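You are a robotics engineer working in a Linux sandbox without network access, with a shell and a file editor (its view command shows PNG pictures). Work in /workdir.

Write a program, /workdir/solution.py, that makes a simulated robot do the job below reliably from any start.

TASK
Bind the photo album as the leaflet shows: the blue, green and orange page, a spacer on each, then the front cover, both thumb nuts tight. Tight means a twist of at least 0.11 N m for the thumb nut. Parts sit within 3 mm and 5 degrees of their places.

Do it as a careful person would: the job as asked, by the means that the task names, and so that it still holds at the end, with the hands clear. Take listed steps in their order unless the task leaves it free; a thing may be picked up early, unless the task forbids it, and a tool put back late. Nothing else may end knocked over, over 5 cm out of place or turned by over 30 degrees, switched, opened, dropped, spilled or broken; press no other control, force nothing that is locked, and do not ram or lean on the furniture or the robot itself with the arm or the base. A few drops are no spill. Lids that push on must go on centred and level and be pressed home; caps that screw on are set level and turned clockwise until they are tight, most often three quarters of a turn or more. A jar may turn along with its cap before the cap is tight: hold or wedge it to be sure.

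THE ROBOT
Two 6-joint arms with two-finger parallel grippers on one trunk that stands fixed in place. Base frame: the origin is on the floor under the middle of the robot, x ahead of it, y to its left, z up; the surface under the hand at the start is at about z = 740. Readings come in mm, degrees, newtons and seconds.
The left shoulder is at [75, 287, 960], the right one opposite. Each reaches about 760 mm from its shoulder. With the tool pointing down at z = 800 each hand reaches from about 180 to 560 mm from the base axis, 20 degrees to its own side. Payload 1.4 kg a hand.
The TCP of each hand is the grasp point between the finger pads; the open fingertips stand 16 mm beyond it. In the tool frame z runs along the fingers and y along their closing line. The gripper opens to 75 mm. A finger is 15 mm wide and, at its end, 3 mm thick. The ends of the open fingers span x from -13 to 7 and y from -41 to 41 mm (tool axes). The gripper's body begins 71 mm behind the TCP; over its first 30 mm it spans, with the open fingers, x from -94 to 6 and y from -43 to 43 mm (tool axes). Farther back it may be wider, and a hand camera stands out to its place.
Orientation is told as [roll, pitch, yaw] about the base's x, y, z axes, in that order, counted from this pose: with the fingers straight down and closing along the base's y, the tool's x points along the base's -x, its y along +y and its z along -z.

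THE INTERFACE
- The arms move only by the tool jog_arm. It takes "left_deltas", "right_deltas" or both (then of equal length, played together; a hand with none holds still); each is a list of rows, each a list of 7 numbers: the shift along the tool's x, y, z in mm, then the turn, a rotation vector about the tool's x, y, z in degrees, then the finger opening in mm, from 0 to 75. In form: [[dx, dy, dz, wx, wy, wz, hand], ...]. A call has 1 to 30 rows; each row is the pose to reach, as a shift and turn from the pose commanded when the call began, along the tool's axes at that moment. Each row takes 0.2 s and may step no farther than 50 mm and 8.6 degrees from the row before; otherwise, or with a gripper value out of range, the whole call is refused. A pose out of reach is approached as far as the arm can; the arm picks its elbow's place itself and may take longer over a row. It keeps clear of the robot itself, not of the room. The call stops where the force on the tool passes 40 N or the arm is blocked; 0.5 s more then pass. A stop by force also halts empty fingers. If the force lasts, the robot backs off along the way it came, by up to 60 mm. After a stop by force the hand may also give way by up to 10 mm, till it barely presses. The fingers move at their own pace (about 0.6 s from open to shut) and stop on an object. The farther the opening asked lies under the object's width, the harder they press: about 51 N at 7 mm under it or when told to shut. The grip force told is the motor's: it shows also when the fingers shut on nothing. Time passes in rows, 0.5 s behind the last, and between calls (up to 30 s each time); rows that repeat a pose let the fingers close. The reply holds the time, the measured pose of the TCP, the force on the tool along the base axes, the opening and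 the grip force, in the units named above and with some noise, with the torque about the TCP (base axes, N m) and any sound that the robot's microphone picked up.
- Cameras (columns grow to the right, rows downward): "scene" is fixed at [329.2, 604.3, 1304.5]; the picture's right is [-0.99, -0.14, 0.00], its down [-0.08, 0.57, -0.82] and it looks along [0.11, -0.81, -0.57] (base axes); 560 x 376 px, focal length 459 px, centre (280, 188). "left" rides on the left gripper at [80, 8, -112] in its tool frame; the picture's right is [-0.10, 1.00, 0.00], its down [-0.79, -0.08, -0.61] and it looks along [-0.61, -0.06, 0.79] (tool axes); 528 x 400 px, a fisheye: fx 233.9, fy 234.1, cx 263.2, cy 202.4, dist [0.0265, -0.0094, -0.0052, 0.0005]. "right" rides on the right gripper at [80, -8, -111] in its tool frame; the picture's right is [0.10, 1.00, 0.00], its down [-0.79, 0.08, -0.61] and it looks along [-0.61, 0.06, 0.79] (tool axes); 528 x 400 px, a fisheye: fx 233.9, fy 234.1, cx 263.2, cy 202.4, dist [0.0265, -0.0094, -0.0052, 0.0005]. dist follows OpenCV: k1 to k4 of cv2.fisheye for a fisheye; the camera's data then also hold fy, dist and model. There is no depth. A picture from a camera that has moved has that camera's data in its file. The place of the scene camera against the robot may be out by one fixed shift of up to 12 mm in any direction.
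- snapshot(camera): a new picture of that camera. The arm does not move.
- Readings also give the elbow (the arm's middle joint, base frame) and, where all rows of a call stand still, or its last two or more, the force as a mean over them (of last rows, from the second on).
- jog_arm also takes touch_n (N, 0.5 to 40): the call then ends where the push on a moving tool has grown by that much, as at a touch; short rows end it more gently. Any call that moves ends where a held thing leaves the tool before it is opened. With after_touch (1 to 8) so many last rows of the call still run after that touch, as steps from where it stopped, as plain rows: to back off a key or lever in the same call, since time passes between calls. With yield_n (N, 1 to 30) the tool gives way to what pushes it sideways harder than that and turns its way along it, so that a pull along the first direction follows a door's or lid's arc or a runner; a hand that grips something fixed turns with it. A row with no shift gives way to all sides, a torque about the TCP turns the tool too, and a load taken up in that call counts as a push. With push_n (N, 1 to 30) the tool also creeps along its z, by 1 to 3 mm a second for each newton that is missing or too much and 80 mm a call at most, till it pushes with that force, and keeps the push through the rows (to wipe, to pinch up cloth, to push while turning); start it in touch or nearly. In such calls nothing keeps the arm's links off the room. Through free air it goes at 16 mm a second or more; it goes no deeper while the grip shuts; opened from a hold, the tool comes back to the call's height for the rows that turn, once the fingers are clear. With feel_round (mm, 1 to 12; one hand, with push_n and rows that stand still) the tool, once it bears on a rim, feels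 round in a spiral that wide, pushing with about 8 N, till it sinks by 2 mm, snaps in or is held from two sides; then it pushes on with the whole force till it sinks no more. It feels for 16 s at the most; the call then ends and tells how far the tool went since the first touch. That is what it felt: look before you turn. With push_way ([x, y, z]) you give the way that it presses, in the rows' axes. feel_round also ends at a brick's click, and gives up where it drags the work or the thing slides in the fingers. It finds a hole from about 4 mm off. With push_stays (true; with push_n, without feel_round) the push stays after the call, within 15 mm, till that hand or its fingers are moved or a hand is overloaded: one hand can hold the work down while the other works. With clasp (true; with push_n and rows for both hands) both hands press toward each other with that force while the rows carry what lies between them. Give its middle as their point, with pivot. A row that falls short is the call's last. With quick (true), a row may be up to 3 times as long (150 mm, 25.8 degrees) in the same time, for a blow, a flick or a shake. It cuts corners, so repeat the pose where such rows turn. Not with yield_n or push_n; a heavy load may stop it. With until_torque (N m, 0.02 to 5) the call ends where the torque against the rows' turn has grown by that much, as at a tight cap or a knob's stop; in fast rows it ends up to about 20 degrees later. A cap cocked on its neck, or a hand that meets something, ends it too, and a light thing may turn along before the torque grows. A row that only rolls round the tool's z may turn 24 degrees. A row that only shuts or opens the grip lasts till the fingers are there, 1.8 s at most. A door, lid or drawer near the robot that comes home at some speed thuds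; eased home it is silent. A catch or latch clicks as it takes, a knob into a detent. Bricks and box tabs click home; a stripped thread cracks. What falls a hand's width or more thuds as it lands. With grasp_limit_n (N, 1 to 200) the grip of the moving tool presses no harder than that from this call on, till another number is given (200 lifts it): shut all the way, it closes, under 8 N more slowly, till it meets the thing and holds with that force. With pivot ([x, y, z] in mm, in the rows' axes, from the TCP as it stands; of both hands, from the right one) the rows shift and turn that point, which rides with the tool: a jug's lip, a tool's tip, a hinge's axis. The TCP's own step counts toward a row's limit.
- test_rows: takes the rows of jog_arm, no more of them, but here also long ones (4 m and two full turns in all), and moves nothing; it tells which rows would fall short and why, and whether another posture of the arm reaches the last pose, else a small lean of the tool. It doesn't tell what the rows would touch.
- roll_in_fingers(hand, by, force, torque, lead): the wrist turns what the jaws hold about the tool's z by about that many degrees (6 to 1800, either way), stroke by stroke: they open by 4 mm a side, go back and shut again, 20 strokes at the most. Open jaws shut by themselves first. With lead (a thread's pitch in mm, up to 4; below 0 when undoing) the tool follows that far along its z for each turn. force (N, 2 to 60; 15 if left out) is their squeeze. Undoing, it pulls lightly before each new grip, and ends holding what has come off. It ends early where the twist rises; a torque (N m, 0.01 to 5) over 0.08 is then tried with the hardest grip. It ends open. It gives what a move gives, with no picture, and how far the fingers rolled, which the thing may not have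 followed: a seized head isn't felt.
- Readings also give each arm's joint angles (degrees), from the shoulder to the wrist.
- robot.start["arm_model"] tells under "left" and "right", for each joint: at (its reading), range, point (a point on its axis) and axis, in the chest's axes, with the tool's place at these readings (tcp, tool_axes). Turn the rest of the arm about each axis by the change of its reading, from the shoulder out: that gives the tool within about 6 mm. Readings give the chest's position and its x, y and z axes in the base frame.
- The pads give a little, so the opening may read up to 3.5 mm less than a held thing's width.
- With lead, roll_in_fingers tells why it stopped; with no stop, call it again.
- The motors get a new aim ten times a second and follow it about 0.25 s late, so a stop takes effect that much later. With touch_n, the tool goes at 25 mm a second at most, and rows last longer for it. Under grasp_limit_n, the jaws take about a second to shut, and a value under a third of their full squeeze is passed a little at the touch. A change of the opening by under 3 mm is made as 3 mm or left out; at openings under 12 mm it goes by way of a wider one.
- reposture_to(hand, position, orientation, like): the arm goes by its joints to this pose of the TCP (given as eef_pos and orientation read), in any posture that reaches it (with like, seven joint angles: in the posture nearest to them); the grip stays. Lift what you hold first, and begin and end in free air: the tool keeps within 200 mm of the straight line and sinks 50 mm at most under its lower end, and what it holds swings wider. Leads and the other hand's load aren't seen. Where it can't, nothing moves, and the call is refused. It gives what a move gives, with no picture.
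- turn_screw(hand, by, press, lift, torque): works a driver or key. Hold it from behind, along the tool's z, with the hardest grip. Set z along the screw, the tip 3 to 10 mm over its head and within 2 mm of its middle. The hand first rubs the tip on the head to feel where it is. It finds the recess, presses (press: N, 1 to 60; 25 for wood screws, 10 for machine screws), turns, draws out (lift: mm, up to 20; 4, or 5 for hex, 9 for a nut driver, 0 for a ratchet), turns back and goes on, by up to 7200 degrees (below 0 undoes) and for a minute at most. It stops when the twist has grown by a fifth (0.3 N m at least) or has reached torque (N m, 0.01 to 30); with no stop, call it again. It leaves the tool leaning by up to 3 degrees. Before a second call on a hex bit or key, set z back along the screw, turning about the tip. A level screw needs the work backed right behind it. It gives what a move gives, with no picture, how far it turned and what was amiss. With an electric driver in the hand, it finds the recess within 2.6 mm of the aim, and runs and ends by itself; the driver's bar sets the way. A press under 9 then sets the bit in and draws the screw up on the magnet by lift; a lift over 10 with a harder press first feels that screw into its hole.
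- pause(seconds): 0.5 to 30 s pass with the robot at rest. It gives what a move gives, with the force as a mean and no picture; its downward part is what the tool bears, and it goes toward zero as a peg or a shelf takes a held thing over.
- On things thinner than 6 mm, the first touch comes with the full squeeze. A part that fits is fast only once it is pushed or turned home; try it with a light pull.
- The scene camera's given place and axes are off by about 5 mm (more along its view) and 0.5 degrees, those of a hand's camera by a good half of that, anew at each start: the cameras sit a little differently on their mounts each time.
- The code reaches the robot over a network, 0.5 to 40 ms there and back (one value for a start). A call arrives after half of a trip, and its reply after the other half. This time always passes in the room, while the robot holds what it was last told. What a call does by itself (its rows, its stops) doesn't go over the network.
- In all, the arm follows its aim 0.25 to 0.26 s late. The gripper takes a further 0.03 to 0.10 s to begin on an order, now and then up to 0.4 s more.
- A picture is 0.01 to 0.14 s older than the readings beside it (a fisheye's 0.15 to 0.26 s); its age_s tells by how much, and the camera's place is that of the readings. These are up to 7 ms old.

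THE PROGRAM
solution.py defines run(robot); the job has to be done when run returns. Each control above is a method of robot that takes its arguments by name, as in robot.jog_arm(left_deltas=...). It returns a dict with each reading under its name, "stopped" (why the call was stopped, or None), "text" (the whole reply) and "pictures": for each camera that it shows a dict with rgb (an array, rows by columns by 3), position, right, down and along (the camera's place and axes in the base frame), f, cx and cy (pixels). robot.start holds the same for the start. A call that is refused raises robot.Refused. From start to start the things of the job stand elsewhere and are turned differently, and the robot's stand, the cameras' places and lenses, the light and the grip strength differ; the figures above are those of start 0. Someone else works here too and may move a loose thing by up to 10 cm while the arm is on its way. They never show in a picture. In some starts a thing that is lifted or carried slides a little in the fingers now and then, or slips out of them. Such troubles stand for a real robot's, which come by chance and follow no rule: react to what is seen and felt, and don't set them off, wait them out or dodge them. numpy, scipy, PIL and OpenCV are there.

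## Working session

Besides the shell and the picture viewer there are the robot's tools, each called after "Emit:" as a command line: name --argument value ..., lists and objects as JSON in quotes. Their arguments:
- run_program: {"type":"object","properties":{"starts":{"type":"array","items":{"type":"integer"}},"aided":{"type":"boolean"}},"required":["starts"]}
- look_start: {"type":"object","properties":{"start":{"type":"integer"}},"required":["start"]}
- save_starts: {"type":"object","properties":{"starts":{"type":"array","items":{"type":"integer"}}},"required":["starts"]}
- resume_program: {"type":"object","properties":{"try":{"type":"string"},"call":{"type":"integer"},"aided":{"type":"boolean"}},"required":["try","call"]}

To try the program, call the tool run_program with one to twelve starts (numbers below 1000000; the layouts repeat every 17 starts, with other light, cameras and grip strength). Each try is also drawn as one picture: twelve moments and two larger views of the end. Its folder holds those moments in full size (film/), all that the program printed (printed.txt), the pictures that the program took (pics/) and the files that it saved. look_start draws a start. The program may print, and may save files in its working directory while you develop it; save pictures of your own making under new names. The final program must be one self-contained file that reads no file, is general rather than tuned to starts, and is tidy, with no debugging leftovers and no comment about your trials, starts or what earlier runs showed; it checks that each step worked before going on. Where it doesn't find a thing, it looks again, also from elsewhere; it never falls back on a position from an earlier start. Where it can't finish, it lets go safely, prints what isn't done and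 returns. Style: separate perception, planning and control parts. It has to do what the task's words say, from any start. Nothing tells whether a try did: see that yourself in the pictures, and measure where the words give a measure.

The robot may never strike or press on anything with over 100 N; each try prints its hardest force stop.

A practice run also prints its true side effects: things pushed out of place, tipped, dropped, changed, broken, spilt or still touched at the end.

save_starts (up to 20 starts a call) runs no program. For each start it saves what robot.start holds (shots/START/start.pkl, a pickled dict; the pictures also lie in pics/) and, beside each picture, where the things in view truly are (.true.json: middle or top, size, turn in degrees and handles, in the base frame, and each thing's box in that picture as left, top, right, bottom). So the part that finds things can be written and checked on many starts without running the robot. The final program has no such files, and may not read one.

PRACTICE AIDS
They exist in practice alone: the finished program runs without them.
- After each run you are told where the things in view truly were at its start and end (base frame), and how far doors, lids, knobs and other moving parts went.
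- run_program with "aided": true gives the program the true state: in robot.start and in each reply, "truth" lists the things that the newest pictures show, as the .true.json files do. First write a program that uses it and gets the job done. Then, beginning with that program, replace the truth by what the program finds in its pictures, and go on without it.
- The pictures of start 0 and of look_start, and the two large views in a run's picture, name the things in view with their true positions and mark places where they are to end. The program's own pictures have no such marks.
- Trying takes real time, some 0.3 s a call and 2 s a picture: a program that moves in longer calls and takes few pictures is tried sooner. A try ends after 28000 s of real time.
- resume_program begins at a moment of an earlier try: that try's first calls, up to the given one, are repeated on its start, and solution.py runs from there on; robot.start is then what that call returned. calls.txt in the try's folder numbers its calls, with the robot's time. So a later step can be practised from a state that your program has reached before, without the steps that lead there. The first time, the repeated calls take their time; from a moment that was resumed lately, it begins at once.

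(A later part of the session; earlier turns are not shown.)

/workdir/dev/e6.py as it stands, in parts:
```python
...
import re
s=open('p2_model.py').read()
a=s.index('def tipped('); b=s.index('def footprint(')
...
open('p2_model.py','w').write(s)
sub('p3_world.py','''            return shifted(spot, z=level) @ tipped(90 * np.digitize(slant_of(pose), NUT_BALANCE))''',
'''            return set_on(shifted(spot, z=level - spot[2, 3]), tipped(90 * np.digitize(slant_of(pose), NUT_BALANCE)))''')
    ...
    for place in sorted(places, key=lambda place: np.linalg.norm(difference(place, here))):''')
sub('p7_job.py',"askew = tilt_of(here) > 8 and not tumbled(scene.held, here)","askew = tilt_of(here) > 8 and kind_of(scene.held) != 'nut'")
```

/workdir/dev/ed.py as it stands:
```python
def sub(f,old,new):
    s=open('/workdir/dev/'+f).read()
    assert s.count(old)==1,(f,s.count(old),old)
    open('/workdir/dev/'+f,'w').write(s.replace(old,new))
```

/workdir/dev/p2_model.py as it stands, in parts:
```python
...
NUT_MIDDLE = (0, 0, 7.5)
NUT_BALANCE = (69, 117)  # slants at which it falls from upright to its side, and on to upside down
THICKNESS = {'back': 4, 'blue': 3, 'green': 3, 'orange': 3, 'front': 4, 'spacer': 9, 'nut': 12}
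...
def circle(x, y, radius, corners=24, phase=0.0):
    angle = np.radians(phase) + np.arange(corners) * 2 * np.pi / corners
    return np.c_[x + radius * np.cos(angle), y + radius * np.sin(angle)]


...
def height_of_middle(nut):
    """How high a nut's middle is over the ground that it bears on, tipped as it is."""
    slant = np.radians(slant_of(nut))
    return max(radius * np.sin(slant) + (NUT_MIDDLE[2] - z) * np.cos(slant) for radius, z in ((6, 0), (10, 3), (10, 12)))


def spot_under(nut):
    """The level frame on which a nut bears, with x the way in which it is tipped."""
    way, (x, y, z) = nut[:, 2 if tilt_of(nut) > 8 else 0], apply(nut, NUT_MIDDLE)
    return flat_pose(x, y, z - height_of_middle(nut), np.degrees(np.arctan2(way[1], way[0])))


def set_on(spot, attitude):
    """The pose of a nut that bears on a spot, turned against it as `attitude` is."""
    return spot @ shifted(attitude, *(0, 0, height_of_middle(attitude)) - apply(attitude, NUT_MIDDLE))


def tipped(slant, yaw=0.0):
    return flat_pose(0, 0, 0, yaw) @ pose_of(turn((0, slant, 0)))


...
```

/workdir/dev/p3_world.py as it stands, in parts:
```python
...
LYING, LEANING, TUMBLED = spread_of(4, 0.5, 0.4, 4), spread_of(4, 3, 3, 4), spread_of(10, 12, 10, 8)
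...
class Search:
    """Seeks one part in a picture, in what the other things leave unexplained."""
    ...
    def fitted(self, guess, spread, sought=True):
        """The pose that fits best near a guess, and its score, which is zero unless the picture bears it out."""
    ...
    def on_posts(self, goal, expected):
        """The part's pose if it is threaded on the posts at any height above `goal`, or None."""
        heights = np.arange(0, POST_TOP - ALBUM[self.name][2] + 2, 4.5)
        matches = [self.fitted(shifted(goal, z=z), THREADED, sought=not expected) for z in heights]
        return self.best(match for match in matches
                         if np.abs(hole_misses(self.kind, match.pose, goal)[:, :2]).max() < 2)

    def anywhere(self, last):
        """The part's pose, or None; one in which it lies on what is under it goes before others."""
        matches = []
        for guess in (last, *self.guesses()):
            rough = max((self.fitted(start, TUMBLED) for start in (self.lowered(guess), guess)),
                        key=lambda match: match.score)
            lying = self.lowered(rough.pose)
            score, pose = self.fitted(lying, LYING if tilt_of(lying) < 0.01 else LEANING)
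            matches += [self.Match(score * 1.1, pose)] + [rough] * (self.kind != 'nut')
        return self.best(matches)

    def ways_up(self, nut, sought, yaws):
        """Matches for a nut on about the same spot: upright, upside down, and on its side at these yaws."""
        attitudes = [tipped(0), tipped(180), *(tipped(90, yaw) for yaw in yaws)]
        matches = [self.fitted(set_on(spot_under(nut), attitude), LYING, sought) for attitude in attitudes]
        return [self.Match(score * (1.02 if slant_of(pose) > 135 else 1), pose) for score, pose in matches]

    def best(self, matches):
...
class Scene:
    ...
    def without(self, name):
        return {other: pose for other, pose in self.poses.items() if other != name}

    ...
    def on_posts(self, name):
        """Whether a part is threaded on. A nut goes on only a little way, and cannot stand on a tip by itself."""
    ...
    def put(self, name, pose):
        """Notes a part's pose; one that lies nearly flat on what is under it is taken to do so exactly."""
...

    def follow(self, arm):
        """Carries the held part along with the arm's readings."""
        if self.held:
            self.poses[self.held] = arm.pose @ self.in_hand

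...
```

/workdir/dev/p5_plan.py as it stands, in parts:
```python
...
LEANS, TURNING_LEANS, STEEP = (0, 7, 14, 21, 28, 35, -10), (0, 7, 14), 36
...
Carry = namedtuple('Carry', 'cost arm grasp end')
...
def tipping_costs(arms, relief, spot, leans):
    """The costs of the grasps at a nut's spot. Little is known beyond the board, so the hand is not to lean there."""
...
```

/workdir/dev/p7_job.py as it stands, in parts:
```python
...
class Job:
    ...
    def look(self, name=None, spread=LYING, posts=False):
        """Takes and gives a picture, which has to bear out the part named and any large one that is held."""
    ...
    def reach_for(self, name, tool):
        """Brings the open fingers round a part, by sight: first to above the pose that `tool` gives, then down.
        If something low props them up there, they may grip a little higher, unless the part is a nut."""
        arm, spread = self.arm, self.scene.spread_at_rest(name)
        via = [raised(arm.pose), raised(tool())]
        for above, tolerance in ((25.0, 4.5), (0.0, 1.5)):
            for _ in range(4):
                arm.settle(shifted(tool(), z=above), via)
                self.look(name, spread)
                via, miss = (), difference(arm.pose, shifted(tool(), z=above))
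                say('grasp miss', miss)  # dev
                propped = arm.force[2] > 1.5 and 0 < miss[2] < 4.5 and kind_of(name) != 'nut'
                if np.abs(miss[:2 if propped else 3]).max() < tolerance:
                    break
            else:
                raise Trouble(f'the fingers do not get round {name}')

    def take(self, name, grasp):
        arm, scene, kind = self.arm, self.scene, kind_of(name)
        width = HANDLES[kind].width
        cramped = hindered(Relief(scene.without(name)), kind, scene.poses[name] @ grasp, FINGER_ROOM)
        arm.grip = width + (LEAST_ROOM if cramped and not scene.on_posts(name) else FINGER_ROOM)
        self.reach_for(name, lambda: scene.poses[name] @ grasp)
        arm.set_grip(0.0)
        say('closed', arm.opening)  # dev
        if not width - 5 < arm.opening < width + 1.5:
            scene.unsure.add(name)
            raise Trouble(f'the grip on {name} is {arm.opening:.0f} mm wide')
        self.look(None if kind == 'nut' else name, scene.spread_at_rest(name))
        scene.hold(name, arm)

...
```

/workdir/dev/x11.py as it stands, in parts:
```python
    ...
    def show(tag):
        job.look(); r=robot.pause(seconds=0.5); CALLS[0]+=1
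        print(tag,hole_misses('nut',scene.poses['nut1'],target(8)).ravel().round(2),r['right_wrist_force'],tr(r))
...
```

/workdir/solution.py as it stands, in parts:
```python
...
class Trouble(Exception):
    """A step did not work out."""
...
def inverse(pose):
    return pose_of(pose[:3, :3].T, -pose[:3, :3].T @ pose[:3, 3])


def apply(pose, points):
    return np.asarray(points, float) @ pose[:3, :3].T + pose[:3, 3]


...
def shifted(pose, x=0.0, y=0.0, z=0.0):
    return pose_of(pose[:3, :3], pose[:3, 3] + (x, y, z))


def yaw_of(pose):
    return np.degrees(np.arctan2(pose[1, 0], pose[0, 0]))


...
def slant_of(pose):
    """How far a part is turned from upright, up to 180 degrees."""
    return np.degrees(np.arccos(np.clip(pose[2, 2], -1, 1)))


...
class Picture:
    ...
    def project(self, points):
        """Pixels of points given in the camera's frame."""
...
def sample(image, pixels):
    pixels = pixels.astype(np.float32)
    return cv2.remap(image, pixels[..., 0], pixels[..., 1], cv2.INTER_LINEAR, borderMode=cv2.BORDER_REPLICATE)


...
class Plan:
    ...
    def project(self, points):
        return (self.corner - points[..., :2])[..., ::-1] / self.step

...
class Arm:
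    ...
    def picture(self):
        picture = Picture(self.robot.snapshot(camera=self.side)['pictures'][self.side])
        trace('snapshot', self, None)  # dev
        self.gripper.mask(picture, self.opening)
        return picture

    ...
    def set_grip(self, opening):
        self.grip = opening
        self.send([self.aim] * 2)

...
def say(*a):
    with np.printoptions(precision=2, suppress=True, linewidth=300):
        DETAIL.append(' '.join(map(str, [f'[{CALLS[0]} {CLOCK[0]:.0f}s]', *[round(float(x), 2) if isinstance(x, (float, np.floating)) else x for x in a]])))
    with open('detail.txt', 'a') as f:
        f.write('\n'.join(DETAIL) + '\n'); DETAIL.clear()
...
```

```bash
cd /workdir/dev; cat p5_plan.py p6_arm.py
```

```text
# ======================================================================
# Planning: grasps, carries, places to put things down, and views
# ======================================================================

FINGERTIP = 15.6
TRAVEL_Z = MAT_Z + POST_TOP + 47
FINGER_ROOM, LEAST_ROOM = 18.0, 8.0
LEANS, TURNING_LEANS, STEEP = (0, 7, 14, 21, 28, 35, -10), (0, 7, 14), 36

# For each kind: the handle's middle on the face that it stands on, its width, the yaws at which the
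# fingers can close on it, and the turns about the upright that make no difference to the part.
Handle = namedtuple('Handle', 'foot width yaws turns')
HANDLES = {
    'blue': Handle((-12, -4, 3), 26.0, range(0, 360, 15), (0,)),
    'green': Handle((-12, -4, 3), 24.5, range(0, 360, 90), (0,)),
    'orange': Handle((-12, -4, 3), 26.0, range(30, 360, 60), (0,)),
    'front': Handle((13, -8, 4), 38.0, (0, 180), (0,)),
    'spacer': Handle((0, 0, 0), 18.0, (0, 180), (0, 180)),
    'nut': Handle((0, 0, 1.5), 20.0, range(0, 360, 30), range(0, 360, 30)),
}

# An arm takes a part with a grasp and brings it to `end`, which is on the posts or on the way there.
Carry = namedtuple('Carry', 'cost arm grasp end')


def grasp_pose(kind, yaw, lean):
    """The tool's pose in a part's frame, with the fingertips just clear of the face under the handle."""
    rotation = tool_rotation(0, -lean, yaw)
    contact = np.array([1.3 + 0.1 * lean, 0, FINGERTIP])
    lowest = min((rotation @ ((x, 0, FINGERTIP) - contact))[2] for x in (-3.9, 6.8))
    return pose_of(rotation, np.add(HANDLES[kind].foot, (0, 0, 1.0 - lowest)) - rotation @ contact)


def raised(tool):
    return shifted(tool, z=max(0.0, TRAVEL_Z - tool[2, 3]))


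@cache
def hand_underside(width, room):
    """Points under the hand, its camera and the fingers, which widen upward, as they open by `room` round a handle."""
    x, y = np.mgrid[-46:10:2, -room / 2:24:2].reshape(2, -1)
    z = np.minimum(np.interp(x + 1.5, *Gripper.PAD_EDGE[::-1, ::2].T), np.interp(y - 1.5, *Gripper.BACK_EDGE[:, 1:].T))
    finger = np.c_[x, y + (width + room) / 2, z]
    camera = [(x, y, -85) for x in range(60, 106, 3) for y in range(-36, 37, 3)]
    body = [(x, y, -64) for x in range(-96, -45, 3) for y in range(-45, 46, 3)]
    return np.vstack([finger, finger * (1, -1, 1), camera, body])


def hindered(relief, kind, tool, room):
    """Whether something stands where the fingers or the camera are to be."""
    points = apply(tool, hand_underside(HANDLES[kind].width, room))
    return np.any(relief.under(points) > points[:, 2] + 1.0)


def free_racks(relief, kind):
    """Poses at which a page or a cover can lie on a rack."""
    poses = [relief.board @ flat_pose(x, y, RACK_HEIGHT, yaw) for x, y in RACKS for yaw in range(0, 360, 30)]
    return [pose for pose in poses if kind not in ('nut', 'spacer')
            and relief.under(apply(pose, footprint(kind))).max() < pose[2, 3] + 0.5]


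def free_mat(relief, kind):
    """Poses at which a part can lie on the bare mat, with room round it."""
    inner, outer = footprint(kind), footprint(kind, 16 if kind in ('nut', 'spacer') else 5)
    poses = [relief.board @ flat_pose(x, y, 0, yaw) for x in range(-115, 116, 15) for y in range(-280, 281, 15)
             for yaw in ((0,) if kind == 'nut' else (0, 90))]
    return [pose for pose in poses if relief.under(apply(pose, outer)).max() < MAT_Z + 0.5
            and relief.under(apply(pose, inner)).min() > MAT_Z - 0.5]


def grasp_costs(arms, kind, pose, relief=None, leans=LEANS):
    """{(arm, yaw, lean): cost} of the grasps with which a part can be reached at this pose, and lifted."""
    costs = {}
    for yaw in HANDLES[kind].yaws:
        for lean in leans:
            tool = pose @ grasp_pose(kind, yaw, lean)
            quarters = abs(heading_of(tool)) / 90
            extra = max(quarters, quarters ** 2) + (tilt_of(tool) / 20) ** 2
            if relief and hindered(relief, kind, tool, FINGER_ROOM):
                extra += 20 if hindered(relief, kind, tool, LEAST_ROOM) else 4
            for arm in arms:
                strain = arm.bias.strain(tool)
                if strain < np.inf:
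                    strain += arm.bias.strain(raised(tool))
                if strain < np.inf:
                    costs[arm, yaw, lean] = strain / 2 + extra
    return costs


def step_aside(scene, kind, tool):
    """The shift from a pose over the posts to one at which the held part does not hide their tips from the camera."""
    if kind == 'nut':
        return turn([0, 0, heading_of(tool)]) @ (17, 0, 0)
    return scene.poses['back'][:3, :3] @ (0, -30, 0)


def threading_costs(arms, scene, name):
    """The costs of the grasps with which a part can be put on the posts, and a nut be given a quarter turn."""
    kind, goal, costs = kind_of(name), scene.goal(name), {}
    reachable = grasp_costs(arms, kind, goal)
    for (arm, yaw, lean), cost in reachable.items():
        tool = goal @ grasp_pose(kind, yaw, lean)
        can_turn = lean in TURNING_LEANS and all((arm, (yaw - by) % 360, lean) in reachable for by in (30, 60, 90))
        aside = raised(shifted(tool, *step_aside(scene, kind, tool)))
        if (kind != 'nut' or can_turn) and arm.bias.strain(aside) < np.inf:
            costs[arm, yaw, lean] = cost + (max(0, lean - 14) / 5) ** 2
    return costs


def best_carry(kind, at_start, at_end, end):
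    best = Carry(np.inf, None, None, None)
    for (arm, yaw, lean), cost in at_start.items():
        for twist in HANDLES[kind].turns:
            total = cost + at_end.get((arm, (yaw + twist) % 360, lean), np.inf)
            if total < best.cost:
                best = Carry(total, arm, grasp_pose(kind, yaw, lean), end @ flat_pose(0, 0, 0, twist))
    return best


def plan_carry(arms, scene, name, failed):
    """The next carry that brings a part towards its goal, and whether it ends there. Where no grasp of
    either hand suits both ends, the part is put down on the way, to be taken anew. Grasps like those of
    the `failed` carries count as worse."""
    kind, start, goal = kind_of(name), scene.poses[name], scene.goal(name)
    relief = Relief(scene.without(name))
    at_start = grasp_costs(arms, kind, start, None if scene.on_posts(name) else relief)
    for (arm, yaw, lean), carry in product(at_start, failed):
        unlike = np.linalg.norm(difference(grasp_pose(kind, yaw, lean), carry.grasp)[3:])
        at_start[arm, yaw, lean] += 2.0 * (arm is carry.arm) * np.exp(-unlike / 20)
    at_goal = threading_costs(arms, scene, name)
    best, direct = best_carry(kind, at_start, at_goal, goal), True
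    detour = 4.0
    if best.cost > detour + min(at_start.values(), default=0) + min(at_goal.values(), default=0):
        on_mat = sorted(free_mat(relief, kind),
                        key=lambda pose: max(np.linalg.norm((pose[:3, 3] - arm.chain.points[0])[:2]) for arm in arms))
        for place in free_racks(relief, kind) + on_mat[:24:3]:
            at_place = grasp_costs(arms, kind, place)
            first, second = best_carry(kind, at_start, at_place, place), best_carry(kind, at_place, at_goal, goal)
            if first.cost + second.cost + detour < best.cost:
                best, direct = first._replace(cost=first.cost + second.cost + detour), False
    if best.arm is None:
        raise Trouble(f'no hand can bring {name} to its place')
    return best, direct


def tipping_costs(arms, relief, spot, leans):
    """The costs of the grasps at a nut's spot. Little is known beyond the board, so the hand is not to lean there."""
    costs = grasp_costs(arms, 'nut', spot, relief, leans)
    for arm, yaw, lean in costs:
        wrist = apply(inverse(relief.board) @ spot @ grasp_pose('nut', yaw, lean), (0, 0, -150))
        costs[arm, yaw, lean] += 20 * (lean != 0 and np.any(np.abs(wrist[:2]) > np.divide(BOARD_SIZE, 2) + 20))
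    return costs


def roomy_spots(arms, relief):
    """{arm: (cost, spot, yaw)}: where on the mat, well inside its rim, a hand can best lean both ways over a nut."""
    best = {}
    for spot in free_mat(relief, 'nut')[::3]:
        off_middle = np.linalg.norm((inverse(relief.board) @ spot)[:2, 3] / (40, 150))
        costs = tipping_costs(arms, relief, spot, (-STEEP, STEEP)) if off_middle < 2.2 else {}
        for arm, yaw, _ in costs:
            cost = off_middle + sum(costs.get((arm, yaw, lean), np.inf) for lean in (-STEEP, STEEP))
            if cost < best.get(arm, [np.inf])[0]:
                best[arm] = cost, spot, yaw
    return best


def plan_tipping(arms, scene, name):
    """A carry that tips a tumbled nut so far that it falls on towards upright: the hand takes it leaning one way
    and puts it down leaning the other. Where it lies too cramped for that, it is only brought to a roomy spot."""
    start, relief = scene.poses[name], Relief(scene.without(name))
    on_side, roomy = tilt_of(start) > 45, roomy_spots(arms, relief)
    spot, enough = shifted(spot_under(start), z=3.0 if on_side else -1.5), 45 if on_side else NUT_BALANCE[1] - 6
    best = Carry(np.inf, None, None, None)
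    for (arm, yaw, lean), cost in tipping_costs(list(roomy), relief, spot, (-STEEP, -14, 0, 14)).items():
        if on_side and yaw % 180:
            continue
        end_cost, place, heading = roomy[arm]
        grasp = inverse(start) @ spot @ grasp_pose('nut', yaw, lean)
        for end_lean in (-STEEP, STEEP, lean):
            end = set_on(place, grasp_pose('nut', heading, end_lean) @ inverse(grasp))
            total = cost + end_cost + (0 if slant_of(end) < enough else 12 if end_lean == lean else np.inf)
            if total < best.cost:
                best = Carry(total, arm, grasp, end)
    if best.arm is None:
        raise Trouble(f'no hand can turn {name} over')
    return best


def nearest_rest(arm, scene):
    """The nearest free place at which an arm can put down what it holds."""
    here, kind = scene.poses[scene.held], kind_of(scene.held)
    relief = Relief(scene.without(scene.held))
    places = [place @ flat_pose(0, 0, 0, twist) for place in free_racks(relief, kind) + free_mat(relief, kind)
              for twist in HANDLES[kind].turns]
    if kind == 'nut':
        places = [set_on(place, here) for place in places]
    for place in sorted(places, key=lambda place: np.linalg.norm(difference(place, here))):
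        tool = place @ inverse(scene.in_hand)
        if arm.bias.strain(tool) + arm.bias.strain(raised(tool)) < 8:
            return place
    raise Trouble(f'there is no place to put down {scene.held}')


class Turning:
    """How a hand turns a nut: in strokes from the `first` heading to the `last`, fingertips clear of the cover."""

    def __init__(self, arm, seat, lean, first=0.0, last=0.0):
        self.arm, self.seat, self.lean, self.first, self.last = arm, seat, lean, first, last

    def tool(self, heading):
        return flat_pose(*self.seat[:2, 3], self.seat[2, 3] + 2.0, heading) @ grasp_pose('nut', 0, self.lean)

    def arc(self, start, end, pace):
        return [self.tool(heading) for heading in np.linspace(start, end, int(abs(end - start) / pace) + 2)[1:]]


def plan_turning(arms, seat):
    headings, options = np.arange(-165, 166, 15), []
    for arm in arms:
        for lean in TURNING_LEANS:
            tools = [Turning(arm, seat, lean).tool(heading) for heading in headings]
            strains = np.array([arm.bias.strain(tool) + arm.bias.strain(raised(tool)) for tool in tools]) / 2
            options += [(strains[k:k + count].max() + (lean / 7) ** 2 - count,
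                         Turning(arm, seat, lean, headings[k + count - 1], headings[k]))
                        for count in range(7, 14) for k in range(len(headings) - count + 1)]
    cost, turning = min(options, key=lambda option: option[0])
    if cost == np.inf:
        raise Trouble('no hand can turn the nut')
    return turning


def plan_view(arms, point, height):
    """An arm and a tool pose `height` above the mat, from which the camera looks past the fingertips at a point."""
    options = []
    for arm in arms:
        for yaw in range(-60, 61, 20):
            for lean in (0, 12, 24, -12, -24):
                rotation = tool_rotation(0, -lean, yaw)
                sight = rotation @ -arm.gripper.mount[:3, 3]
                tool = pose_of(rotation, (point[0], point[1], MAT_Z) + sight * height / sight[2])
                options.append((arm.bias.strain(tool) + abs(yaw) / 60 + (lean / 14) ** 2, arm, tool))
    cost, arm, tool = min(options, key=lambda option: option[0])
    if cost == np.inf:
        raise Trouble(f'no camera can be aimed at {np.round(point[:2])}')
    return arm, tool


def search_points(scene, name, attempt):
    """Where to look for a part, with the fingertips a little beyond it: round where it was last seen,
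    beginning elsewhere at each attempt, and then all over the board."""
    near = scene.poses[name][:3, 3] + np.roll([(60, 0, 0), (40, 90, 0), (40, -90, 0), (-20, 0, 0)], -attempt, axis=0)
    return [*near, *apply(scene.poses['board'], [(x, y, 0) for y in (0, -260, 260) for x in (-40, 120)])]


# ======================================================================
# Control: one arm
# ======================================================================

class Arm:
    """Moves an arm to true poses. Its joints stick, so exact poses are come at with a run-up from one side."""
    LAG = np.array([0.11, 0.45, 0.3, 0.35, 0.32, 0.19])
    RUN_UP = np.array([0.8, 1.6, 1.6, 1.6, 1.2, 1.0])
    TOUCH = 4.5  # N

    def __init__(self, robot, side):
        self.robot, self.side = robot, side
        chest = pose_of(np.array(robot.start['chest axes']).T, robot.start['chest position'])
        self.chain = Chain(robot.start['arm_model'][side], chest)
        self.bias = Bias(self.chain)
        self.note(robot.start)
        self.aim, self.grip, self.sense, self.sag = self.joints, 75.0, np.ones(6), np.zeros(6)
        self.parked = False
        picture = Picture(robot.start['pictures'][side])
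        self.first_view = picture, self.opening
        self.gripper = Gripper(inverse(self.chain.forward(self.joints)) @ picture.told_pose)

    def note(self, reply):
        told = pose_of(tool_rotation(*reply[f'{self.side}_orientation']), reply[f'{self.side}_eef_pos'])
        rounded = np.array(reply[f'{self.side}_joint angles'])[self.chain.used]
        exact = self.chain.solve(told, rounded)
        self.joints = rounded if exact is None else exact
        self.opening = reply[f'{self.side}_opening']
        self.force = np.array(reply[f'{self.side}_wrist_force'])
        self.twist = reply[f'{self.side}_ft_torque'][2]

    @property
    def pose(self):
        return self.bias.true_pose(self.joints)

    @property
    def camera(self):
        return self.pose @ self.gripper.mount

    def picture(self):
        picture = Picture(self.robot.snapshot(camera=self.side)['pictures'][self.side])
        trace('snapshot', self, None)  # dev
        self.gripper.mask(picture, self.opening)
        return picture

    def joints_for(self, pose):
        """The joint angles to command for a pose, with allowance for how the arm has lately sagged."""
        joints = self.bias.joints_for(pose, self.chain.zero)
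        if joints is None or np.any(joints < self.chain.low) or np.any(joints > self.chain.high):
            raise Trouble(f'the {self.side} arm does not reach {np.round(pose[:3, 3])}')
        return joints - self.sag

    def send(self, aims, expected=None, **options):
        """Plays one row for each set of joint angles. Gives True if the `expected` stop came."""
        self.parked = False
        for first in range(0, len(aims), 30):
            command = inverse(self.chain.forward(self.aim))
            steps = [command @ self.chain.forward(aim) for aim in aims[first:first + 30]]
            rows = [[*map(float, np.r_[step[:3, 3], rotvec_of(step)]), float(self.grip)] for step in steps]
            try:
                reply = self.robot.jog_arm(**{f'{self.side}_deltas': rows}, **options)
            except self.robot.Refused as refusal:
                raise Trouble(f'the {self.side} arm refused a move: {refusal}')
            self.note(reply)
            stop = reply['stopped'] or ('fell short of a pose' if 'out of reach' in reply['text'] else None)
            self.aim = self.joints if stop else aims[first + len(rows) - 1]
            trace('jog', self, reply, rows=len(rows))  # dev
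            if stop and expected and expected in stop:
                return True
            if stop:
                raise Trouble(f'the {self.side} arm {stop}')
        return False

    def line(self, start, end, pace):
        """Joint angles, row by row, that take the TCP straight from one posture to another at `pace` mm a row."""
        poses = [self.chain.forward(joints) for joints in np.linspace(start, end, 5)]
        way = (poses[-1] - poses[0])[:3, 3]
        angle = sum(np.linalg.norm(difference(b, a)[3:]) for a, b in zip(poses, poses[1:]))
        count = int(np.ceil(max(np.linalg.norm(way) / pace, angle / 5.5, np.abs(end - start).max() / 5, 1)))
        shares = np.arange(1, count) / count
        if pace > 10:
            shares = (shares + 0.5 - 0.5 * np.cos(np.pi * shares)) / 2
        aims = []
        for share in shares:
            between = start + share * (end - start)
            aim = self.chain.solve(pose_of(self.chain.forward(between)[:3, :3], poses[0][:3, 3] + share * way), between)
            aims.append(between if aim is None else aim)
        return aims + [end]

    def aims_for(self, poses):
        """Joint angles to command for a row of poses, each a little beyond by what the joint will lag."""
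        aims, last = [], self.aim
        for pose in poses:
            joints = self.joints_for(pose)
            aims.append(joints + self.LAG * np.tanh((joints - last) / 0.5))
            last = joints
        return aims

    def go(self, legs):
        """Goes through (joint angles, pace) legs and comes to rest."""
        aims = [self.aim]
        for aim, pace in legs:
            aims += self.line(aims[-1], aim, pace)
        self.send(aims[1:] + aims[-1:])

    def move(self, *poses, pace=28.0):
        self.go([(aim, pace) for aim in self.aims_for(poses)])

    def settle(self, pose, via=()):
        """Comes down on a pose in free air so that each joint's friction acts the same way every time."""
        joints = self.joints_for(pose)
        rise = self.joints_for(shifted(pose, z=8)) - joints
        self.sense = np.r_[1, np.sign(rise[1:4]), 1, 1]
        aim = joints - self.LAG * self.sense
        above = aim + rise + self.RUN_UP * self.sense
        self.go([(on_way, 28.0) for on_way in self.aims_for(via)] + [(above, 20.0)] * 3 + [(aim, 2.5)])
        if self.force[2] > self.TOUCH:
            self.sag = np.zeros(6)
            raise Trouble(f'the {self.side} hand has come down on something')
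        drift = self.joints - joints - self.sag
        self.sag = np.clip(self.sag + drift * (0.4 if np.abs(drift).max() < 0.6 else 0.8), -3.0, 3.0)
        say('    settled', drift, 'sag', self.sag, self.force)  # dev

    def sink(self, pose, pace=2.0):
        """Goes on downward after settle()."""
        self.go([(self.joints_for(pose) - self.LAG * self.sense, pace)])

    def set_grip(self, opening):
        self.grip = opening
        self.send([self.aim] * 2)

    def swing(self, poses, grip, **options):
        """Sets the grip, then goes quickly through poses that are a row apart."""
        self.grip = grip
        return self.send([self.aim] + self.aims_for(poses), quick=True, **options)

    def rise(self):
        here = self.pose
        if here[2, 3] < TRAVEL_Z - 3:
            self.move(shifted(here, z=min(15, TRAVEL_Z - here[2, 3])), raised(here), pace=10)

    def park(self):
        if not self.parked:
            outward = 1 if self.side == 'left' else -1
            self.move(raised(self.pose), pose_of(tool_rotation(0, 0, 20 * outward), (270, 400 * outward, 960)))
            self.parked = True
```

```bash
cd /workdir/dev; for f in t88.py t89.py t90.py t91.py t83.py x13.py t82.py trace.py main.py load.py; do echo "#### $f"; cat $f; done
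```

```text
#### t88.py
from load import *
import see
QUIET[0]=True
D=pickle.load(open('close.pkl','rb')); k0=int(sys.argv[1])
for i,d in list(enumerate(D))[k0::2]:
    p=Picture(see.data(d['file'])); Gripper(d['mount']).mask(p,d['opening']); S=Search(p,d['camera'],d['others'],d['name'])
    yaws=range(0,360,30) if d['tag'].startswith('035') else range(0,360,90)
    M=S.ways_up(d['pose'],False,yaws); b=2+int(np.argmax([m.score for m in M[2:]]))
    dy=lambda m: round(wrap(yaw_of(spot_under(m.pose))-yaw_of(spot_under(d['pose']))))
    opp=max([m.score for m in M[2:] if abs(dy(m))>90],default=0); same=max([m.score for m in M[2:] if abs(dy(m))<=90],default=0)
    print(d['tag'],d['call'],round(d['lean']),round(slant_of(d['pose'])),'%.2f %.2f %.2f'%(M[0].score,M[1].score,M[b].score),dy(M[b]),'%.2f'%(same-opp))
#### t89.py
from load import *
import see
QUIET[0]=True
D={(d['tag'],d['call']):d for d in pickle.load(open('close.pkl','rb'))}
ims=[]
for tag,call in [a.split(':') for a in sys.argv[1:]]:
    d=D[tag,int(call)]
    p=Picture(see.data(d['file'])); Gripper(d['mount']).mask(p,d['opening']); S=Search(p,d['camera'],d['others'],d['name'])
    u=p.project(apply(inverse(d['camera'])@d['pose'],NUT_MIDDLE)); row=[]
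    def crop(im,s): return cv2.getRectSubPix(im,(52*s,52*s),(float((u[0]+.5)*s-.5),float((u[1]+.5)*s-.5)))
    row.append(crop(cv2.resize(np.uint8(p.rgb[...,::-1]),None,fx=3,fy=3,interpolation=cv2.INTER_CUBIC),3)); cv2.putText(row[0],tag[-3:]+' '+call,(2,10),0,0.4,(0,255,255),1)
    for att in ((tipped(90),tipped(90,180)) if 45<slant_of(d['pose'])<135 else (tipped(0),tipped(180))):
        g=set_on(spot_under(d['pose']),att)
        fit=Fit(p,d['camera'],{**d['others'],d['name']:g},{d['name']:spread_for(d['name'],g,LYING)},Fit.COARSE[1:],[d['name']])
        row.append(crop(overlay(fit,3),3))
    ims+=row
montage(ims,9,s=1)
#### t90.py
from load import *
import see
QUIET[0]=True
def hole(p,camera,pose):
    to_camera=inverse(camera)@pose; z=12 if to_camera[:3,2]@to_camera[:3,3]<0 else 0
    inner,outer=(sample(p.rgb,p.project(apply(to_camera,np.insert(circle(0,0,r),2,z,1)))[None])[0].sum(1) for r in (1.5,3.8))
    return 1-(inner.mean()+10)/(np.percentile(outer,20)+10)
D=[]
for d in pickle.load(open('close.pkl','rb')):
    if d['lean']>37 or d['lean']<-30: continue
    sl=round(slant_of(d['pose'])); 
    if d['tag']=='021_start205' and d['call']>=323: sl=-1
    if d['tag']=='021_start220' and d['call']==270: sl=180
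    p=Picture(see.data(d['file'])); Gripper(d['mount']).mask(p,d['opening']); D.append((d['tag'][:3]+d['tag'][-4:]+':%d'%d['call'],round(d['lean']),sl,p,d['camera'],d['others'],d['name'],d['pose']))
for i,d in enumerate(pickle.load(open('tumb.pkl','rb'))):
    if d['height']>100 or d['slant']!=180: continue
    p=Picture(d['data']); p.hidden=d['hidden']; D.append(('S%d'%i,0,180,p,d['camera'],d['others'],d['name'],set_on(flat_pose(*d['centre'][:2],MAT_Z),tipped(180))))
out=[]
for tag,lean,sl,p,cam,others,name,pose in D[int(sys.argv[1])::2]:
    S=Search(p,cam,others,name); M=S.ways_up(pose,False,range(0,360,30) if sl in (90,-1) else range(0,360,90))
    out.append((tag,lean,sl,[(m.score,hole(p,cam,m.pose),round(slant_of(m.pose)),round(wrap(yaw_of(spot_under(m.pose))-yaw_of(spot_under(pose))))) for m in M]))
pickle.dump(out,open(f'w{sys.argv[1]}.pkl','wb'))
#### t91.py
import pickle,numpy as np
R=pickle.load(open('w0.pkl','rb'))+pickle.load(open('w1.pkl','rb'))
for w in (0,0.2,0.4,0.7):
    print('w',w); G={0:[],90:[],180:[]}
    for tag,lean,sl,M in R:
        if sl<0: continue
        sc=[(s+w*np.clip(h,0,1))*(s>0) for s,h,_,_ in M]; ok=[a==sl and (sl!=90 or abs(y)<45) for _,_,a,y in M]
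        G[sl].append((round(max(s for s,o in zip(sc,ok) if o)-max(s for s,o in zip(sc,ok) if not o),2),tag if sl!=90 else f'{tag}@{lean}'))
    for k,v in G.items(): v.sort(); print('  ',k,len(v),' '.join(f'{a}({b})' for a,b in v[:7]),'med',v[len(v)//2][0])
for tag,lean,sl,M in R:
    if sl<0: print(tag,sorted([(round(s+0.4*max(0,h),2),a,y) for s,h,a,y in M])[::-1][:4])
#### t83.py
from t82 import *
job,steps=job_at('033_start424',-6); sc=job.scene; print(steps[0][0])
b=sc.poses['board']
for (x,y,yaw,sl) in ((-105,-285,0,180),(-20,-300,0,180),(-20,-120,40,90),(-20,-120,130,90),(-20,-120,220,90),(-70,-85,0,180),(120,200,0,180),(0,120,10,90)):
    sc.poses['nut1']=b@flat_pose(x,y,0,yaw)@tipped(sl); t=time.time()
    c=plan_tipping(job.arms,sc,'nut1'); T0=sc.poses['nut1']@c.grasp; T1=c.end@c.grasp
    print((x,y,yaw,sl),c.arm.side,round(c.cost,1),'T0',T0[:3,3],round(tilt_of(T0)),round(heading_of(T0)),'T1',T1[:3,3],round(tilt_of(T1)),round(heading_of(T1)),'slant',round(slant_of(c.end)),(inverse(b)@c.end)[:3,3],round(time.time()-t,1))
#### x13.py
SHOTS = []
def untip(job, name, rng):
    """dev: tips a nut away from upright"""
    scene, arms = job.scene, job.arms[1:]
    start, relief = scene.poses[name], Relief(scene.without(name))
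    slant, roomy = slant_of(start), roomy_spots(arms, relief)
    spot = shifted(spot_under(start), z=apply(start, NUT_MIDDLE)[2] - (7 if slant > 45 else 7))
    best = Carry(np.inf, None, None, None)
    for (arm, yaw, lean), cost in tipping_costs(arms, relief, spot, (-38, 38, -21, 0, 21)).items():
        if 45 < slant < 135 and yaw % 180: continue
        end_cost, place, heading = roomy[arm]
        grasp = inverse(start) @ spot @ grasp_pose('nut', yaw, lean)
        for end_lean in (-38, 38, lean):
            end = grasp_pose('nut', heading, end_lean) @ inverse(grasp)
            over = slant_of(end) > slant + (74 if slant < 45 else 50)
            total = cost + end_cost + (0 if over else 12 if end_lean == lean else np.inf)
            if total < best.cost:
                middle = (0, 0, apply(tipped(slant_of(end)), NUT_MIDDLE)[2])
                best = Carry(total, arm, grasp, place @ shifted(end, *middle - apply(end, NUT_MIDDLE)))
    return best
def nut_truth(job, name, truth):
    board = [t for t in truth if 'board' in t['name']]
    off = job.scene.poses['board'][:2, 3] - board[0]['centre'][:2] if board else 0
    other = job.scene.poses['nut1' if name == 'nut2' else 'nut2'][:2, 3]
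    nuts = [dict(t, xy=np.array(t['centre'][:2]) + off) for t in truth if 'nut' in t['name']]
    nuts = [t for t in nuts if np.linalg.norm(t['xy'] - other) > 12]
    return nuts[0] if nuts else None
def survey(job, name, rng):
    scene = job.scene
    for height, jitter in ((140, 50), (45, 15), (30, 10)):
        point = scene.poses[name][:3, 3] + ((40 if height > 100 else 20), 0, 0) + np.r_[rng.uniform(-jitter, jitter, 2), 0]
        arm, tool = plan_view(job.arms[1:], point, height)
        arm.grip = 75.0
        if height > 100: arm.move(raised(arm.pose), raised(tool), tool)
        else: arm.move(tool)
        reply = job.robot.snapshot(camera='right'); picture = Picture(reply['pictures']['right']); arm.gripper.mask(picture, arm.opening)
        CALLS[0] += 1
        scene.unsure.add(name); scene.update(picture, arm, {}); scene.unsure.discard(name)
        truth = nut_truth(job, name, reply['truth'])
        SHOTS.append(dict(data=reply['pictures']['right'], hidden=picture.hidden, camera=arm.camera, poses=dict(scene.poses), name=name, truth=truth, height=height))
        say('TRUTH', truth and (truth['xy'], truth['tilt'], truth['yaw'], truth['centre'][2]), 'thought', apply(scene.poses[name], (0, 0, 6)), slant_of(scene.poses[name]), yaw_of(spot_under(scene.poses[name])))
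        if truth:
            pose = scene.poses[name]
            if abs(wrap(truth['tilt'] - slant_of(pose), 360)) > 30:
                pose = shifted(spot_under(pose), z=MAT_Z) @ tipped(90 * round(truth['tilt'] / 90))
            miss = truth['xy'] - apply(pose, (0, 0, 6))[:2]
            scene.poses[name] = shifted(pose, *miss) if np.linalg.norm(miss) > 4 else pose
    arm.rise()
def run(robot):
    rng = np.random.default_rng(int(abs(robot.start['right_eef_pos'][0]) * 10))
    try:
        job = Job(robot); scene = job.scene
        steps = job.steps()
        job.persist(*steps[0]); job.persist(*steps[2]); name = 'nut2'
        job.make_sure(name); survey(job, name, rng)
        down = False
        for k in range(7):
            slant = slant_of(scene.poses[name])
            down = down or slant > 135 or k > 3
            if down and slant < 45: break
            carry = plan_tipping(job.arms[1:], scene, name) if down else untip(job, name, rng)
            print('tip', round(slant), '->', round(slant_of(carry.end)), 'cost', round(carry.cost, 1))
            try:
                job.use(carry.arm); job.take(name, carry.grasp); job.put_down(carry.end)
            except Trouble as trouble:
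                print('trouble', trouble); job.let_go()
                scene.poses[name] = Relief(scene.without(name)).rest('nut', scene.poses[name]); scene.unsure.discard(name)
            survey(job, name, rng)
            print('now', SHOTS[-1]['truth'] and SHOTS[-1]['truth']['tilt'])
    except Exception:
        say(traceback.format_exc()); print('crash')
    finally:
        dump(); pickle.dump(SHOTS, open('shots.pkl', 'wb'))
#### t82.py
from load import *
import re
def job_at(run,k):
    fs=sorted(glob.glob(f'/workdir/runs/{run}/state*.pkl'),key=lambda f:int(re.findall(r'state(\d+)',f)[0]))
    return restore(None,fs[k])
if __name__=='__main__':
  for run in ('033_start424','033_start425','033_start426'):
    job,steps=job_at(run,-5); print(run,steps[0][0],job.scene.poses['board'][:3,3])
    b=job.scene.poses['board']
    for arm,spot in ((job.arms[1],(-70,-175)),(job.arms[1],(-70,-260)),(job.arms[0],(-70,150)),(job.arms[0],(-70,270))):
        p=b@flat_pose(*spot,0); out=[]
        for yaw in range(-120,121,30):
            ok=[l for l in range(-45,46,5) if arm.bias.strain(flat_pose(*p[:3,3],yaw)@grasp_pose('nut',0,l))<np.inf]
            out.append(f'{yaw}:{ok[0]}..{ok[-1]}' if ok else f'{yaw}:-')
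        print(arm.side,p[:2,3].round(),' '.join(out))
#### trace.py
import pickle, time, traceback
LOG = []
CALLS = [0]
CLOCK = [0.0]
TRUTH = [[]]
def trace(tag, arm, reply, **more):
    if tag in ('jog', 'snapshot'):
        CALLS[0] += 1
    entry = dict(tag=tag, call=CALLS[0], **more)
    if arm is not None:
        entry.update(side=arm.side, joints=arm.joints, aim=arm.aim, pose=arm.pose, opening=arm.opening, mount=arm.gripper.mount)
    if reply is not None:
        entry['reply'] = {k: v for k, v in reply.items() if k not in ('pictures',)}
        CLOCK[0] = reply.get('t', 0); TRUTH[0] = reply.get('truth', [])
        if reply.get('stopped'): say('STOP', reply['stopped'], arm.pose[:3, 3])
        for line in reply.get('text', '').split('\n'):
            if 'sound' in line.lower() or 'heard' in line.lower(): say('SOUND', line)
    LOG.append(entry)
def truth_of(word):
    return [(t['centre'], t['yaw'], t['tilt']) for t in TRUTH[0] if word in t['name'] and t['centre'][2] > 770]
_print = print
DETAIL = []
def print(*a):
    _print(f'[{CALLS[0]} {CLOCK[0]:.0f}s]', *a)
    DETAIL.append(' '.join(map(str, (f'[{CALLS[0]} {CLOCK[0]:.0f}s] PRINT', *a))))
def say(*a):
    with np.printoptions(precision=2, suppress=True, linewidth=300):
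        DETAIL.append(' '.join(map(str, [f'[{CALLS[0]} {CLOCK[0]:.0f}s]', *[round(float(x), 2) if isinstance(x, (float, np.floating)) else x for x in a]])))
    with open('detail.txt', 'a') as f:
        f.write('\n'.join(DETAIL) + '\n'); DETAIL.clear()
def report_look(scene, arm, fit, spreads, needed, unseen, count, support):
    shown = list(spreads)
    stats = {n: np.r_[fit.support(n), fit.resemblance(n)] for n in spreads}
    words = ['  look', arm.side[0], 'cam', difference(fit.camera, fit.start['camera']).round(1), 'room', count, support]
    for n in shown: words += ['|', n, difference(fit.poses[n], fit.start[n]).round(1), stats[n], 'UNSEEN' if n in unseen else '']
    say(*words)
    trace('look', arm, None, poses=dict(fit.poses), before=dict(fit.start), camera=fit.camera, held=scene.held, stats=stats, needed=needed, room=(count, support))
CANDS = []
def note_candidate(name, fit, spread, score, strange):
    pose = fit.poses[name]; stats = np.r_[fit.support(name), fit.resemblance(name), strange]
    CANDS.append((name, pose, stats, spread is THREADED, fit.start[name]))
    if score > 1.15 and not QUIET[0]: say('  candidate', name, pose[:3, 3], yaw_of(pose), tilt_of(pose), stats)
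QUIET = [False]
def dump():
    say('end')
    pickle.dump(LOG, open('log.pkl', 'wb'))
def checkpoint(job, left):
    state = dict(calls=CALLS[0], left=left, scene=vars(job.scene), active=job.arms.index(job.arm), turned=job.turned,
                 arms=[{**{k: v for k, v in vars(a).items() if k not in ('robot', 'first_view')}, 'chain': vars(a.chain), 'bias': {k: v for k, v in vars(a.bias).items() if k != 'chain'}, 'gripper': vars(a.gripper)} for a in job.arms])
    pickle.dump(state, open(f'state{CALLS[0]}.pkl', 'wb'))
    say('checkpoint')
def restore(robot, path):
    state = pickle.load(open(path, 'rb'))
    job = Job.__new__(Job); job.robot = robot; job.scene = Scene(); vars(job.scene).update(state['scene']); job.arms = []
    for s in state['arms']:
        a = Arm.__new__(Arm); a.robot = robot
        a.chain = Chain.__new__(Chain); vars(a.chain).update(s.pop('chain'))
        a.bias = Bias(a.chain); vars(a.bias).update(s.pop('bias'))
        a.gripper = Gripper(None); vars(a.gripper).update(s.pop('gripper'))
        vars(a).update(s); job.arms.append(a)
    job.arm = job.arms[state['active']]; job.turned = state['turned']; job.tried = {name: [] for name in ALBUM}; job.searches = dict.fromkeys(KIT, 0)
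    CALLS[0] = state['calls']
    return job, job.steps()[-state['left']:]
def resume(robot, run, state, call):
    job, steps = restore(robot, f'/workdir/runs/{run}/state{state}.pkl'); CALLS[0] = call
    L = [e for e in pickle.load(open(f'/workdir/runs/{run}/log.pkl', 'rb')) if e['call'] <= call]
    for a in job.arms:
        a.note(robot.start); last = [e for e in L if e['tag'] == 'jog' and e['side'] == a.side][-1]
        a.aim = last['aim']; a.grip = a.opening
        if last['call'] > state: a.parked = False; job.arm = a
    return job, steps
#### main.py
_run = run
def run(robot):
    try:
        _run(robot)
    except Exception:
        say(traceback.format_exc()); raise
    finally:
        dump()
#### load.py
import glob,sys,types
sys.path.insert(0,'/workdir/dev')
src=''.join(open(f).read() for f in sorted(glob.glob('/workdir/dev/p[0-9]_*.py')))
open('/workdir/dev/lib.py','w').write(src+'\n\n'+open('/workdir/dev/trace.py').read())
from lib import *
from mont import montage
import pickle,time
np.set_printoptions(precision=2,suppress=True,linewidth=170)
def overlay(fit,s=2):
    im=cv2.resize(fit.picture.rgb[...,::-1].astype(np.uint8),None,fx=s,fy=s,interpolation=cv2.INTER_CUBIC)
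    h=cv2.resize(fit.picture.hidden,None,fx=s,fy=s,interpolation=cv2.INTER_NEAREST)
    cs,_=cv2.findContours(h,cv2.RETR_LIST,cv2.CHAIN_APPROX_NONE); cv2.drawContours(im,cs,-1,(255,255,0),1)
    for u,m in zip(fit.edges.pixels,fit.miss):
        c=(0,255,0) if abs(m)<0.5 else (0,255,255) if abs(m)<1 else (0,0,255)
        cv2.circle(im,tuple(np.round(((u+.5)*s-.5)*16).astype(int)),16,c,-1,cv2.LINE_AA,4)
    return im
def crude_mask(pic,op=75):
    d=(75-op)*0.78
    cv2.fillPoly(pic.hidden,[np.array([(90+d,275),(192+d,160),(214+d,160),(214+d,270),(312-d,275),(312-d,160),(336-d,160),(430-d,275),(440,400),(90,400)]).astype(np.int32)],1)
def ortho(pic,cam,pose,x0,x1,y0,y1,z,res):
    X,Y=np.meshgrid(np.arange(x1,x0,-res),np.arange(y1,y0,-res),indexing='ij')
    u=pic.project(apply(inverse(cam)@pose,np.stack([X,Y,X*0+z],-1))).astype(np.float32)
    return cv2.remap(pic.rgb[...,::-1].astype(np.uint8),u[...,0],u[...,1],cv2.INTER_CUBIC)
def ticks(im,x0,x1,y0,y1,res,every=10):
    im=im.copy()
    for x in np.arange(np.ceil(x0/every)*every,x1,every):
        for y in np.arange(np.ceil(y0/every)*every,y1,every):
            cv2.drawMarker(im,(round((y1-y)/res),round((x1-x)/res)),(255,0,255) if x==0 or y==0 else (255,255,0),cv2.MARKER_CROSS,4)
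    return im
```

```bash
cd /workdir/dev; cp old/v25/solution_final.py /workdir/solution.py; mkdir -p old/v26a; cp p[0-9]_*.py old/v26a/
cat > e7.py <<'EOF'
from ed import sub
sub('p3_world.py','''            matches += [self.Match(score * 1.1, pose)] + [rough] * (self.kind != 'nut')
        return self.best(matches)

    def ways_up(self, nut, sought, yaws):
        """Matches for a nut on about the same spot: upright, upside down, and on its side at these yaws."""
        attitudes = [tipped(0), tipped(180), *(tipped(90, yaw) for yaw in yaws)]
        matches = [self.fitted(set_on(spot_under(nut), attitude), LYING, sought) for attitude in attitudes]
        return [self.Match(score * (1.02 if slant_of(pose) > 135 else 1), pose) for score, pose in matches]
''','''            matches.append(self.Match(score * 1.1, pose))
            if self.kind == 'nut':
                matches += [self.fitted(set_on(spot_under(pose), tipped(90, yaw)), LYING) for yaw in (0, 45, 90, 135)]
            else:
                matches.append(rough)
        return self.best(matches)

    def way_up(self, nut):
        """The pose of a nut that is seen from close by, whichever way up it lies on about the same spot, or None."""
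        attitudes = [tipped(0), tipped(180), *(tipped(90, yaw) for yaw in range(0, 360, 30))]
        matches = [self.fitted(set_on(spot_under(nut), attitude), LYING, sought=False) for attitude in attitudes]
        return self.best(self.Match(score + 0.7 * self.hole_in(pose), pose) for score, pose in matches if score > 0)

    def hole_in(self, nut):
        """How much darker (0 to 1) than the brass round it the picture is where a nut's hole should show."""
        to_camera = inverse(self.camera) @ nut
        z = THICKNESS['nut'] if to_camera[:3, 2] @ to_camera[:3, 3] < 0 else 0
        rings = apply(to_camera, [np.insert(circle(0, 0, radius), 2, z, 1) for radius in (1.5, 3.8)])
        hole, brass = sample(self.picture.rgb, self.picture.project(rings)).sum(2) + 10
        return np.clip(1 - hole.mean() / np.percentile(brass, 20), 0, 1)
''')
sub('p3_world.py','''    def follow(self, arm):
''','''    def lies_as_noted(self, picture, camera, name):
        """Tells by a close picture whether a loose nut lies the noted way up, and notes how it lies if not."""
        pose = Search(picture, camera, self.without(name), name).way_up(self.poses[name])
        say('way up', pose is not None and (slant_of(pose), yaw_of(spot_under(pose))), 'noted', slant_of(self.poses[name]), yaw_of(spot_under(self.poses[name])))  # dev
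        if pose is None or slant_of(inverse(pose) @ self.poses[name]) < 20:
            return True
        self.put(name, pose)
        return False

    def follow(self, arm):
''')
sub('p7_job.py','''        If something low props them up there, they may grip a little higher, unless the part is a nut."""
''','''        If something low props them up there, they may grip a little higher, unless the part is a nut.
        Gives the last picture."""
''')
sub('p7_job.py','''                self.look(name, spread)
                via, miss''','''                picture = self.look(name, spread)
                via, miss''')
sub('p7_job.py','''                raise Trouble(f'the fingers do not get round {name}')
''','''                raise Trouble(f'the fingers do not get round {name}')
        return picture
''')
sub('p7_job.py','''        self.reach_for(name, lambda: scene.poses[name] @ grasp)
        arm.set_grip(0.0)
''','''        picture = self.reach_for(name, lambda: scene.poses[name] @ grasp)
        doubtful = kind == 'nut' and not scene.on_posts(name) and slant_of(scene.poses[name]) < 135
        if doubtful and not scene.lies_as_noted(picture, arm.camera, name):
            raise Trouble(f'{name} lies another way up')
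        arm.set_grip(0.0)
''')
sub('p5_plan.py','''    spot, enough = shifted(spot_under(start), z=3.0 if on_side else -1.5), 45 if on_side else NUT_BALANCE[1] - 6
    best = Carry(np.inf, None, None, None)
    for (arm, yaw, lean), cost in tipping_costs(list(roomy), relief, spot, (-STEEP, -14, 0, 14)).items():
''','''    if on_side:
        spot, leans, enough = shifted(spot_under(start), z=3.0), (0, 14), NUT_BALANCE[0] - 12
    else:
        spot, leans, enough = shifted(spot_under(start), z=-1.5), (-STEEP, 0, 14), NUT_BALANCE[1] - 6
    best = Carry(np.inf, None, None, None)
    for (arm, yaw, lean), cost in tipping_costs(list(roomy), relief, spot, leans).items():
''')
sub('p2_model.py','''    slant = np.radians(slant_of(nut))
    return max(radius * np.sin(slant) + (NUT_MIDDLE[2] - z) * np.cos(slant) for radius, z in ((6, 0), (10, 3), (10, 12)))
''','''    slant, rims = np.radians(slant_of(nut)), ((6, 0), (10, 3), (10, 12))
    return max(radius * np.sin(slant) + (NUT_MIDDLE[2] - z) * np.cos(slant) for radius, z in rims)
''')
EOF
python e7.py; cat t51.py t52.py; sed -i 's/b@flat_pose(x,y,0,yaw)@tipped(sl)/set_on(b@flat_pose(x,y,0,yaw),tipped(sl))/' t83.py; export OMP_NUM_THREADS=1 OPENBLAS_NUM_THREADS=1; python t83.py
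```

```text
from t53 import *
import multiprocessing as mp
QUIET[0]=True
def one(c):
    name=c['name']; scene=Scene(); scene.poses={**c['others'],name:c['last']}; scene.unsure={name}
    pic=pic_of(c); CANDS.clear(); t0=time.time()
    ok=scene.seek(pic,c['camera'],name); dt=time.time()-t0
    err=lambda pose:apply(pose,(0,0,c['height']/2))-c['centre']
    out=[(stats,np.linalg.norm(err(pose)),thr,pose) for nm,pose,stats,thr,st in CANDS]
    p=scene.poses[name]
    u=pic.project(apply(inverse(c['camera']),c['centre']))
    return c['label'],name,c['n'],c['tilt'],(err(p),tilt_of(p),wrap(yaw_of(p)-c['yaw'],180)) if ok else None,out,dt,bool(pic.shows(u))
if __name__=='__main__':
    cv2.setNumThreads(0)
    sel=[c for c in C if len(sys.argv)<2 or c['label'] in sys.argv or kind_of(c['name']) in sys.argv]
    with mp.Pool(2) as p: R=p.map(one,sel,1)
    pickle.dump(R,open('seek.pkl','wb'))
import pickle,sys,numpy as np
R=pickle.load(open('seek.pkl','rb')); f=lambda v:' '.join(f'{x:.2f}' if abs(x)<1.01 else f'{x:.0f}' for x in v)
ok=0; G=[]
for label,name,n,tilt,res,out,dt,shown in R:
    good=[o for o in out if o[1]<4]; bad=[o for o in out if o[1]>=15 and o[0][0]>=10]
    key=lambda o:o[0][1]+o[0][3]+o[0][4]
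    g=max(good,key=key) if good else None; b=max(bad,key=key) if bad else None
    fine=res is not None and np.linalg.norm(res[0])<3.5
    ok+=fine
    if not fine or 'all' in sys.argv: print(label,name,'vis' if shown else 'HID','t',tilt,'|',None if res is None else (res[0].round().tolist(),round(res[1]),round(res[2])),'| good',None if g is None else f(g[0]),'| bad',None if b is None else (f(b[0]),round(b[1])),f'{dt:.0f}s')
print(ok,'of',len(R))
[202 0s] put on nut1
[202 0s] (-105, -285, 0, 180) right 13.7 T0 [ 257.49 -261.55  764.91] 36 58 T1 [ 362.66 -184.52  770.38] 36 -62 slant 108 [   1.43 -198.82   13.22] 8.8
[202 0s] (-20, -300, 0, 180) right 18.6 T0 [ 341.84 -279.89  764.91] 36 58 T1 [ 362.66 -184.52  770.38] 36 -62 slant 108 [   1.43 -198.82   13.22] 8.3
[202 0s] (-20, -120, 40, 90) right 9.9 T0 [ 346.05 -105.41  770.1 ] 0 38 T1 [ 364.11 -187.28  769.48] 36 -62 slant 54 [   1.97 -199.75    6.33] 8.6
[202 0s] (-20, -120, 130, 90) right 10.1 T0 [ 345.82 -107.24  770.1 ] 0 -52 T1 [ 370.19 -198.83  767.95] 36 -62 slant 54 [   8.03 -210.25    6.33] 8.7
[202 0s] (-20, -120, 220, 90) right 9.9 T0 [ 346.05 -105.41  770.1 ] 0 38 T1 [ 370.19 -198.83  767.95] 36 -62 slant 54 [   8.03 -210.25    6.33] 8.7
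[202 0s] (-70, -85, 0, 180) right 13.4 T0 [299.85 -75.73 764.91] 36 -62 T1 [ 362.66 -184.52  770.38] 36 -62 slant 108 [   1.43 -198.82   13.22] 8.9
[202 0s] (120, 200, 0, 180) left 14.0 T0 [497.81 215.33 764.91] 36 88 T1 [364.21 235.86 770.38] 36 58 slant 108 [-13.57 223.82  13.22] 9.0
[202 0s] (0, 120, 10, 90) left 9.9 T0 [375.75 132.99 770.1 ] 0 8 T1 [365.88 238.5  769.48] 36 58 slant 54 [-13.03 224.75   6.33] 8.7
```

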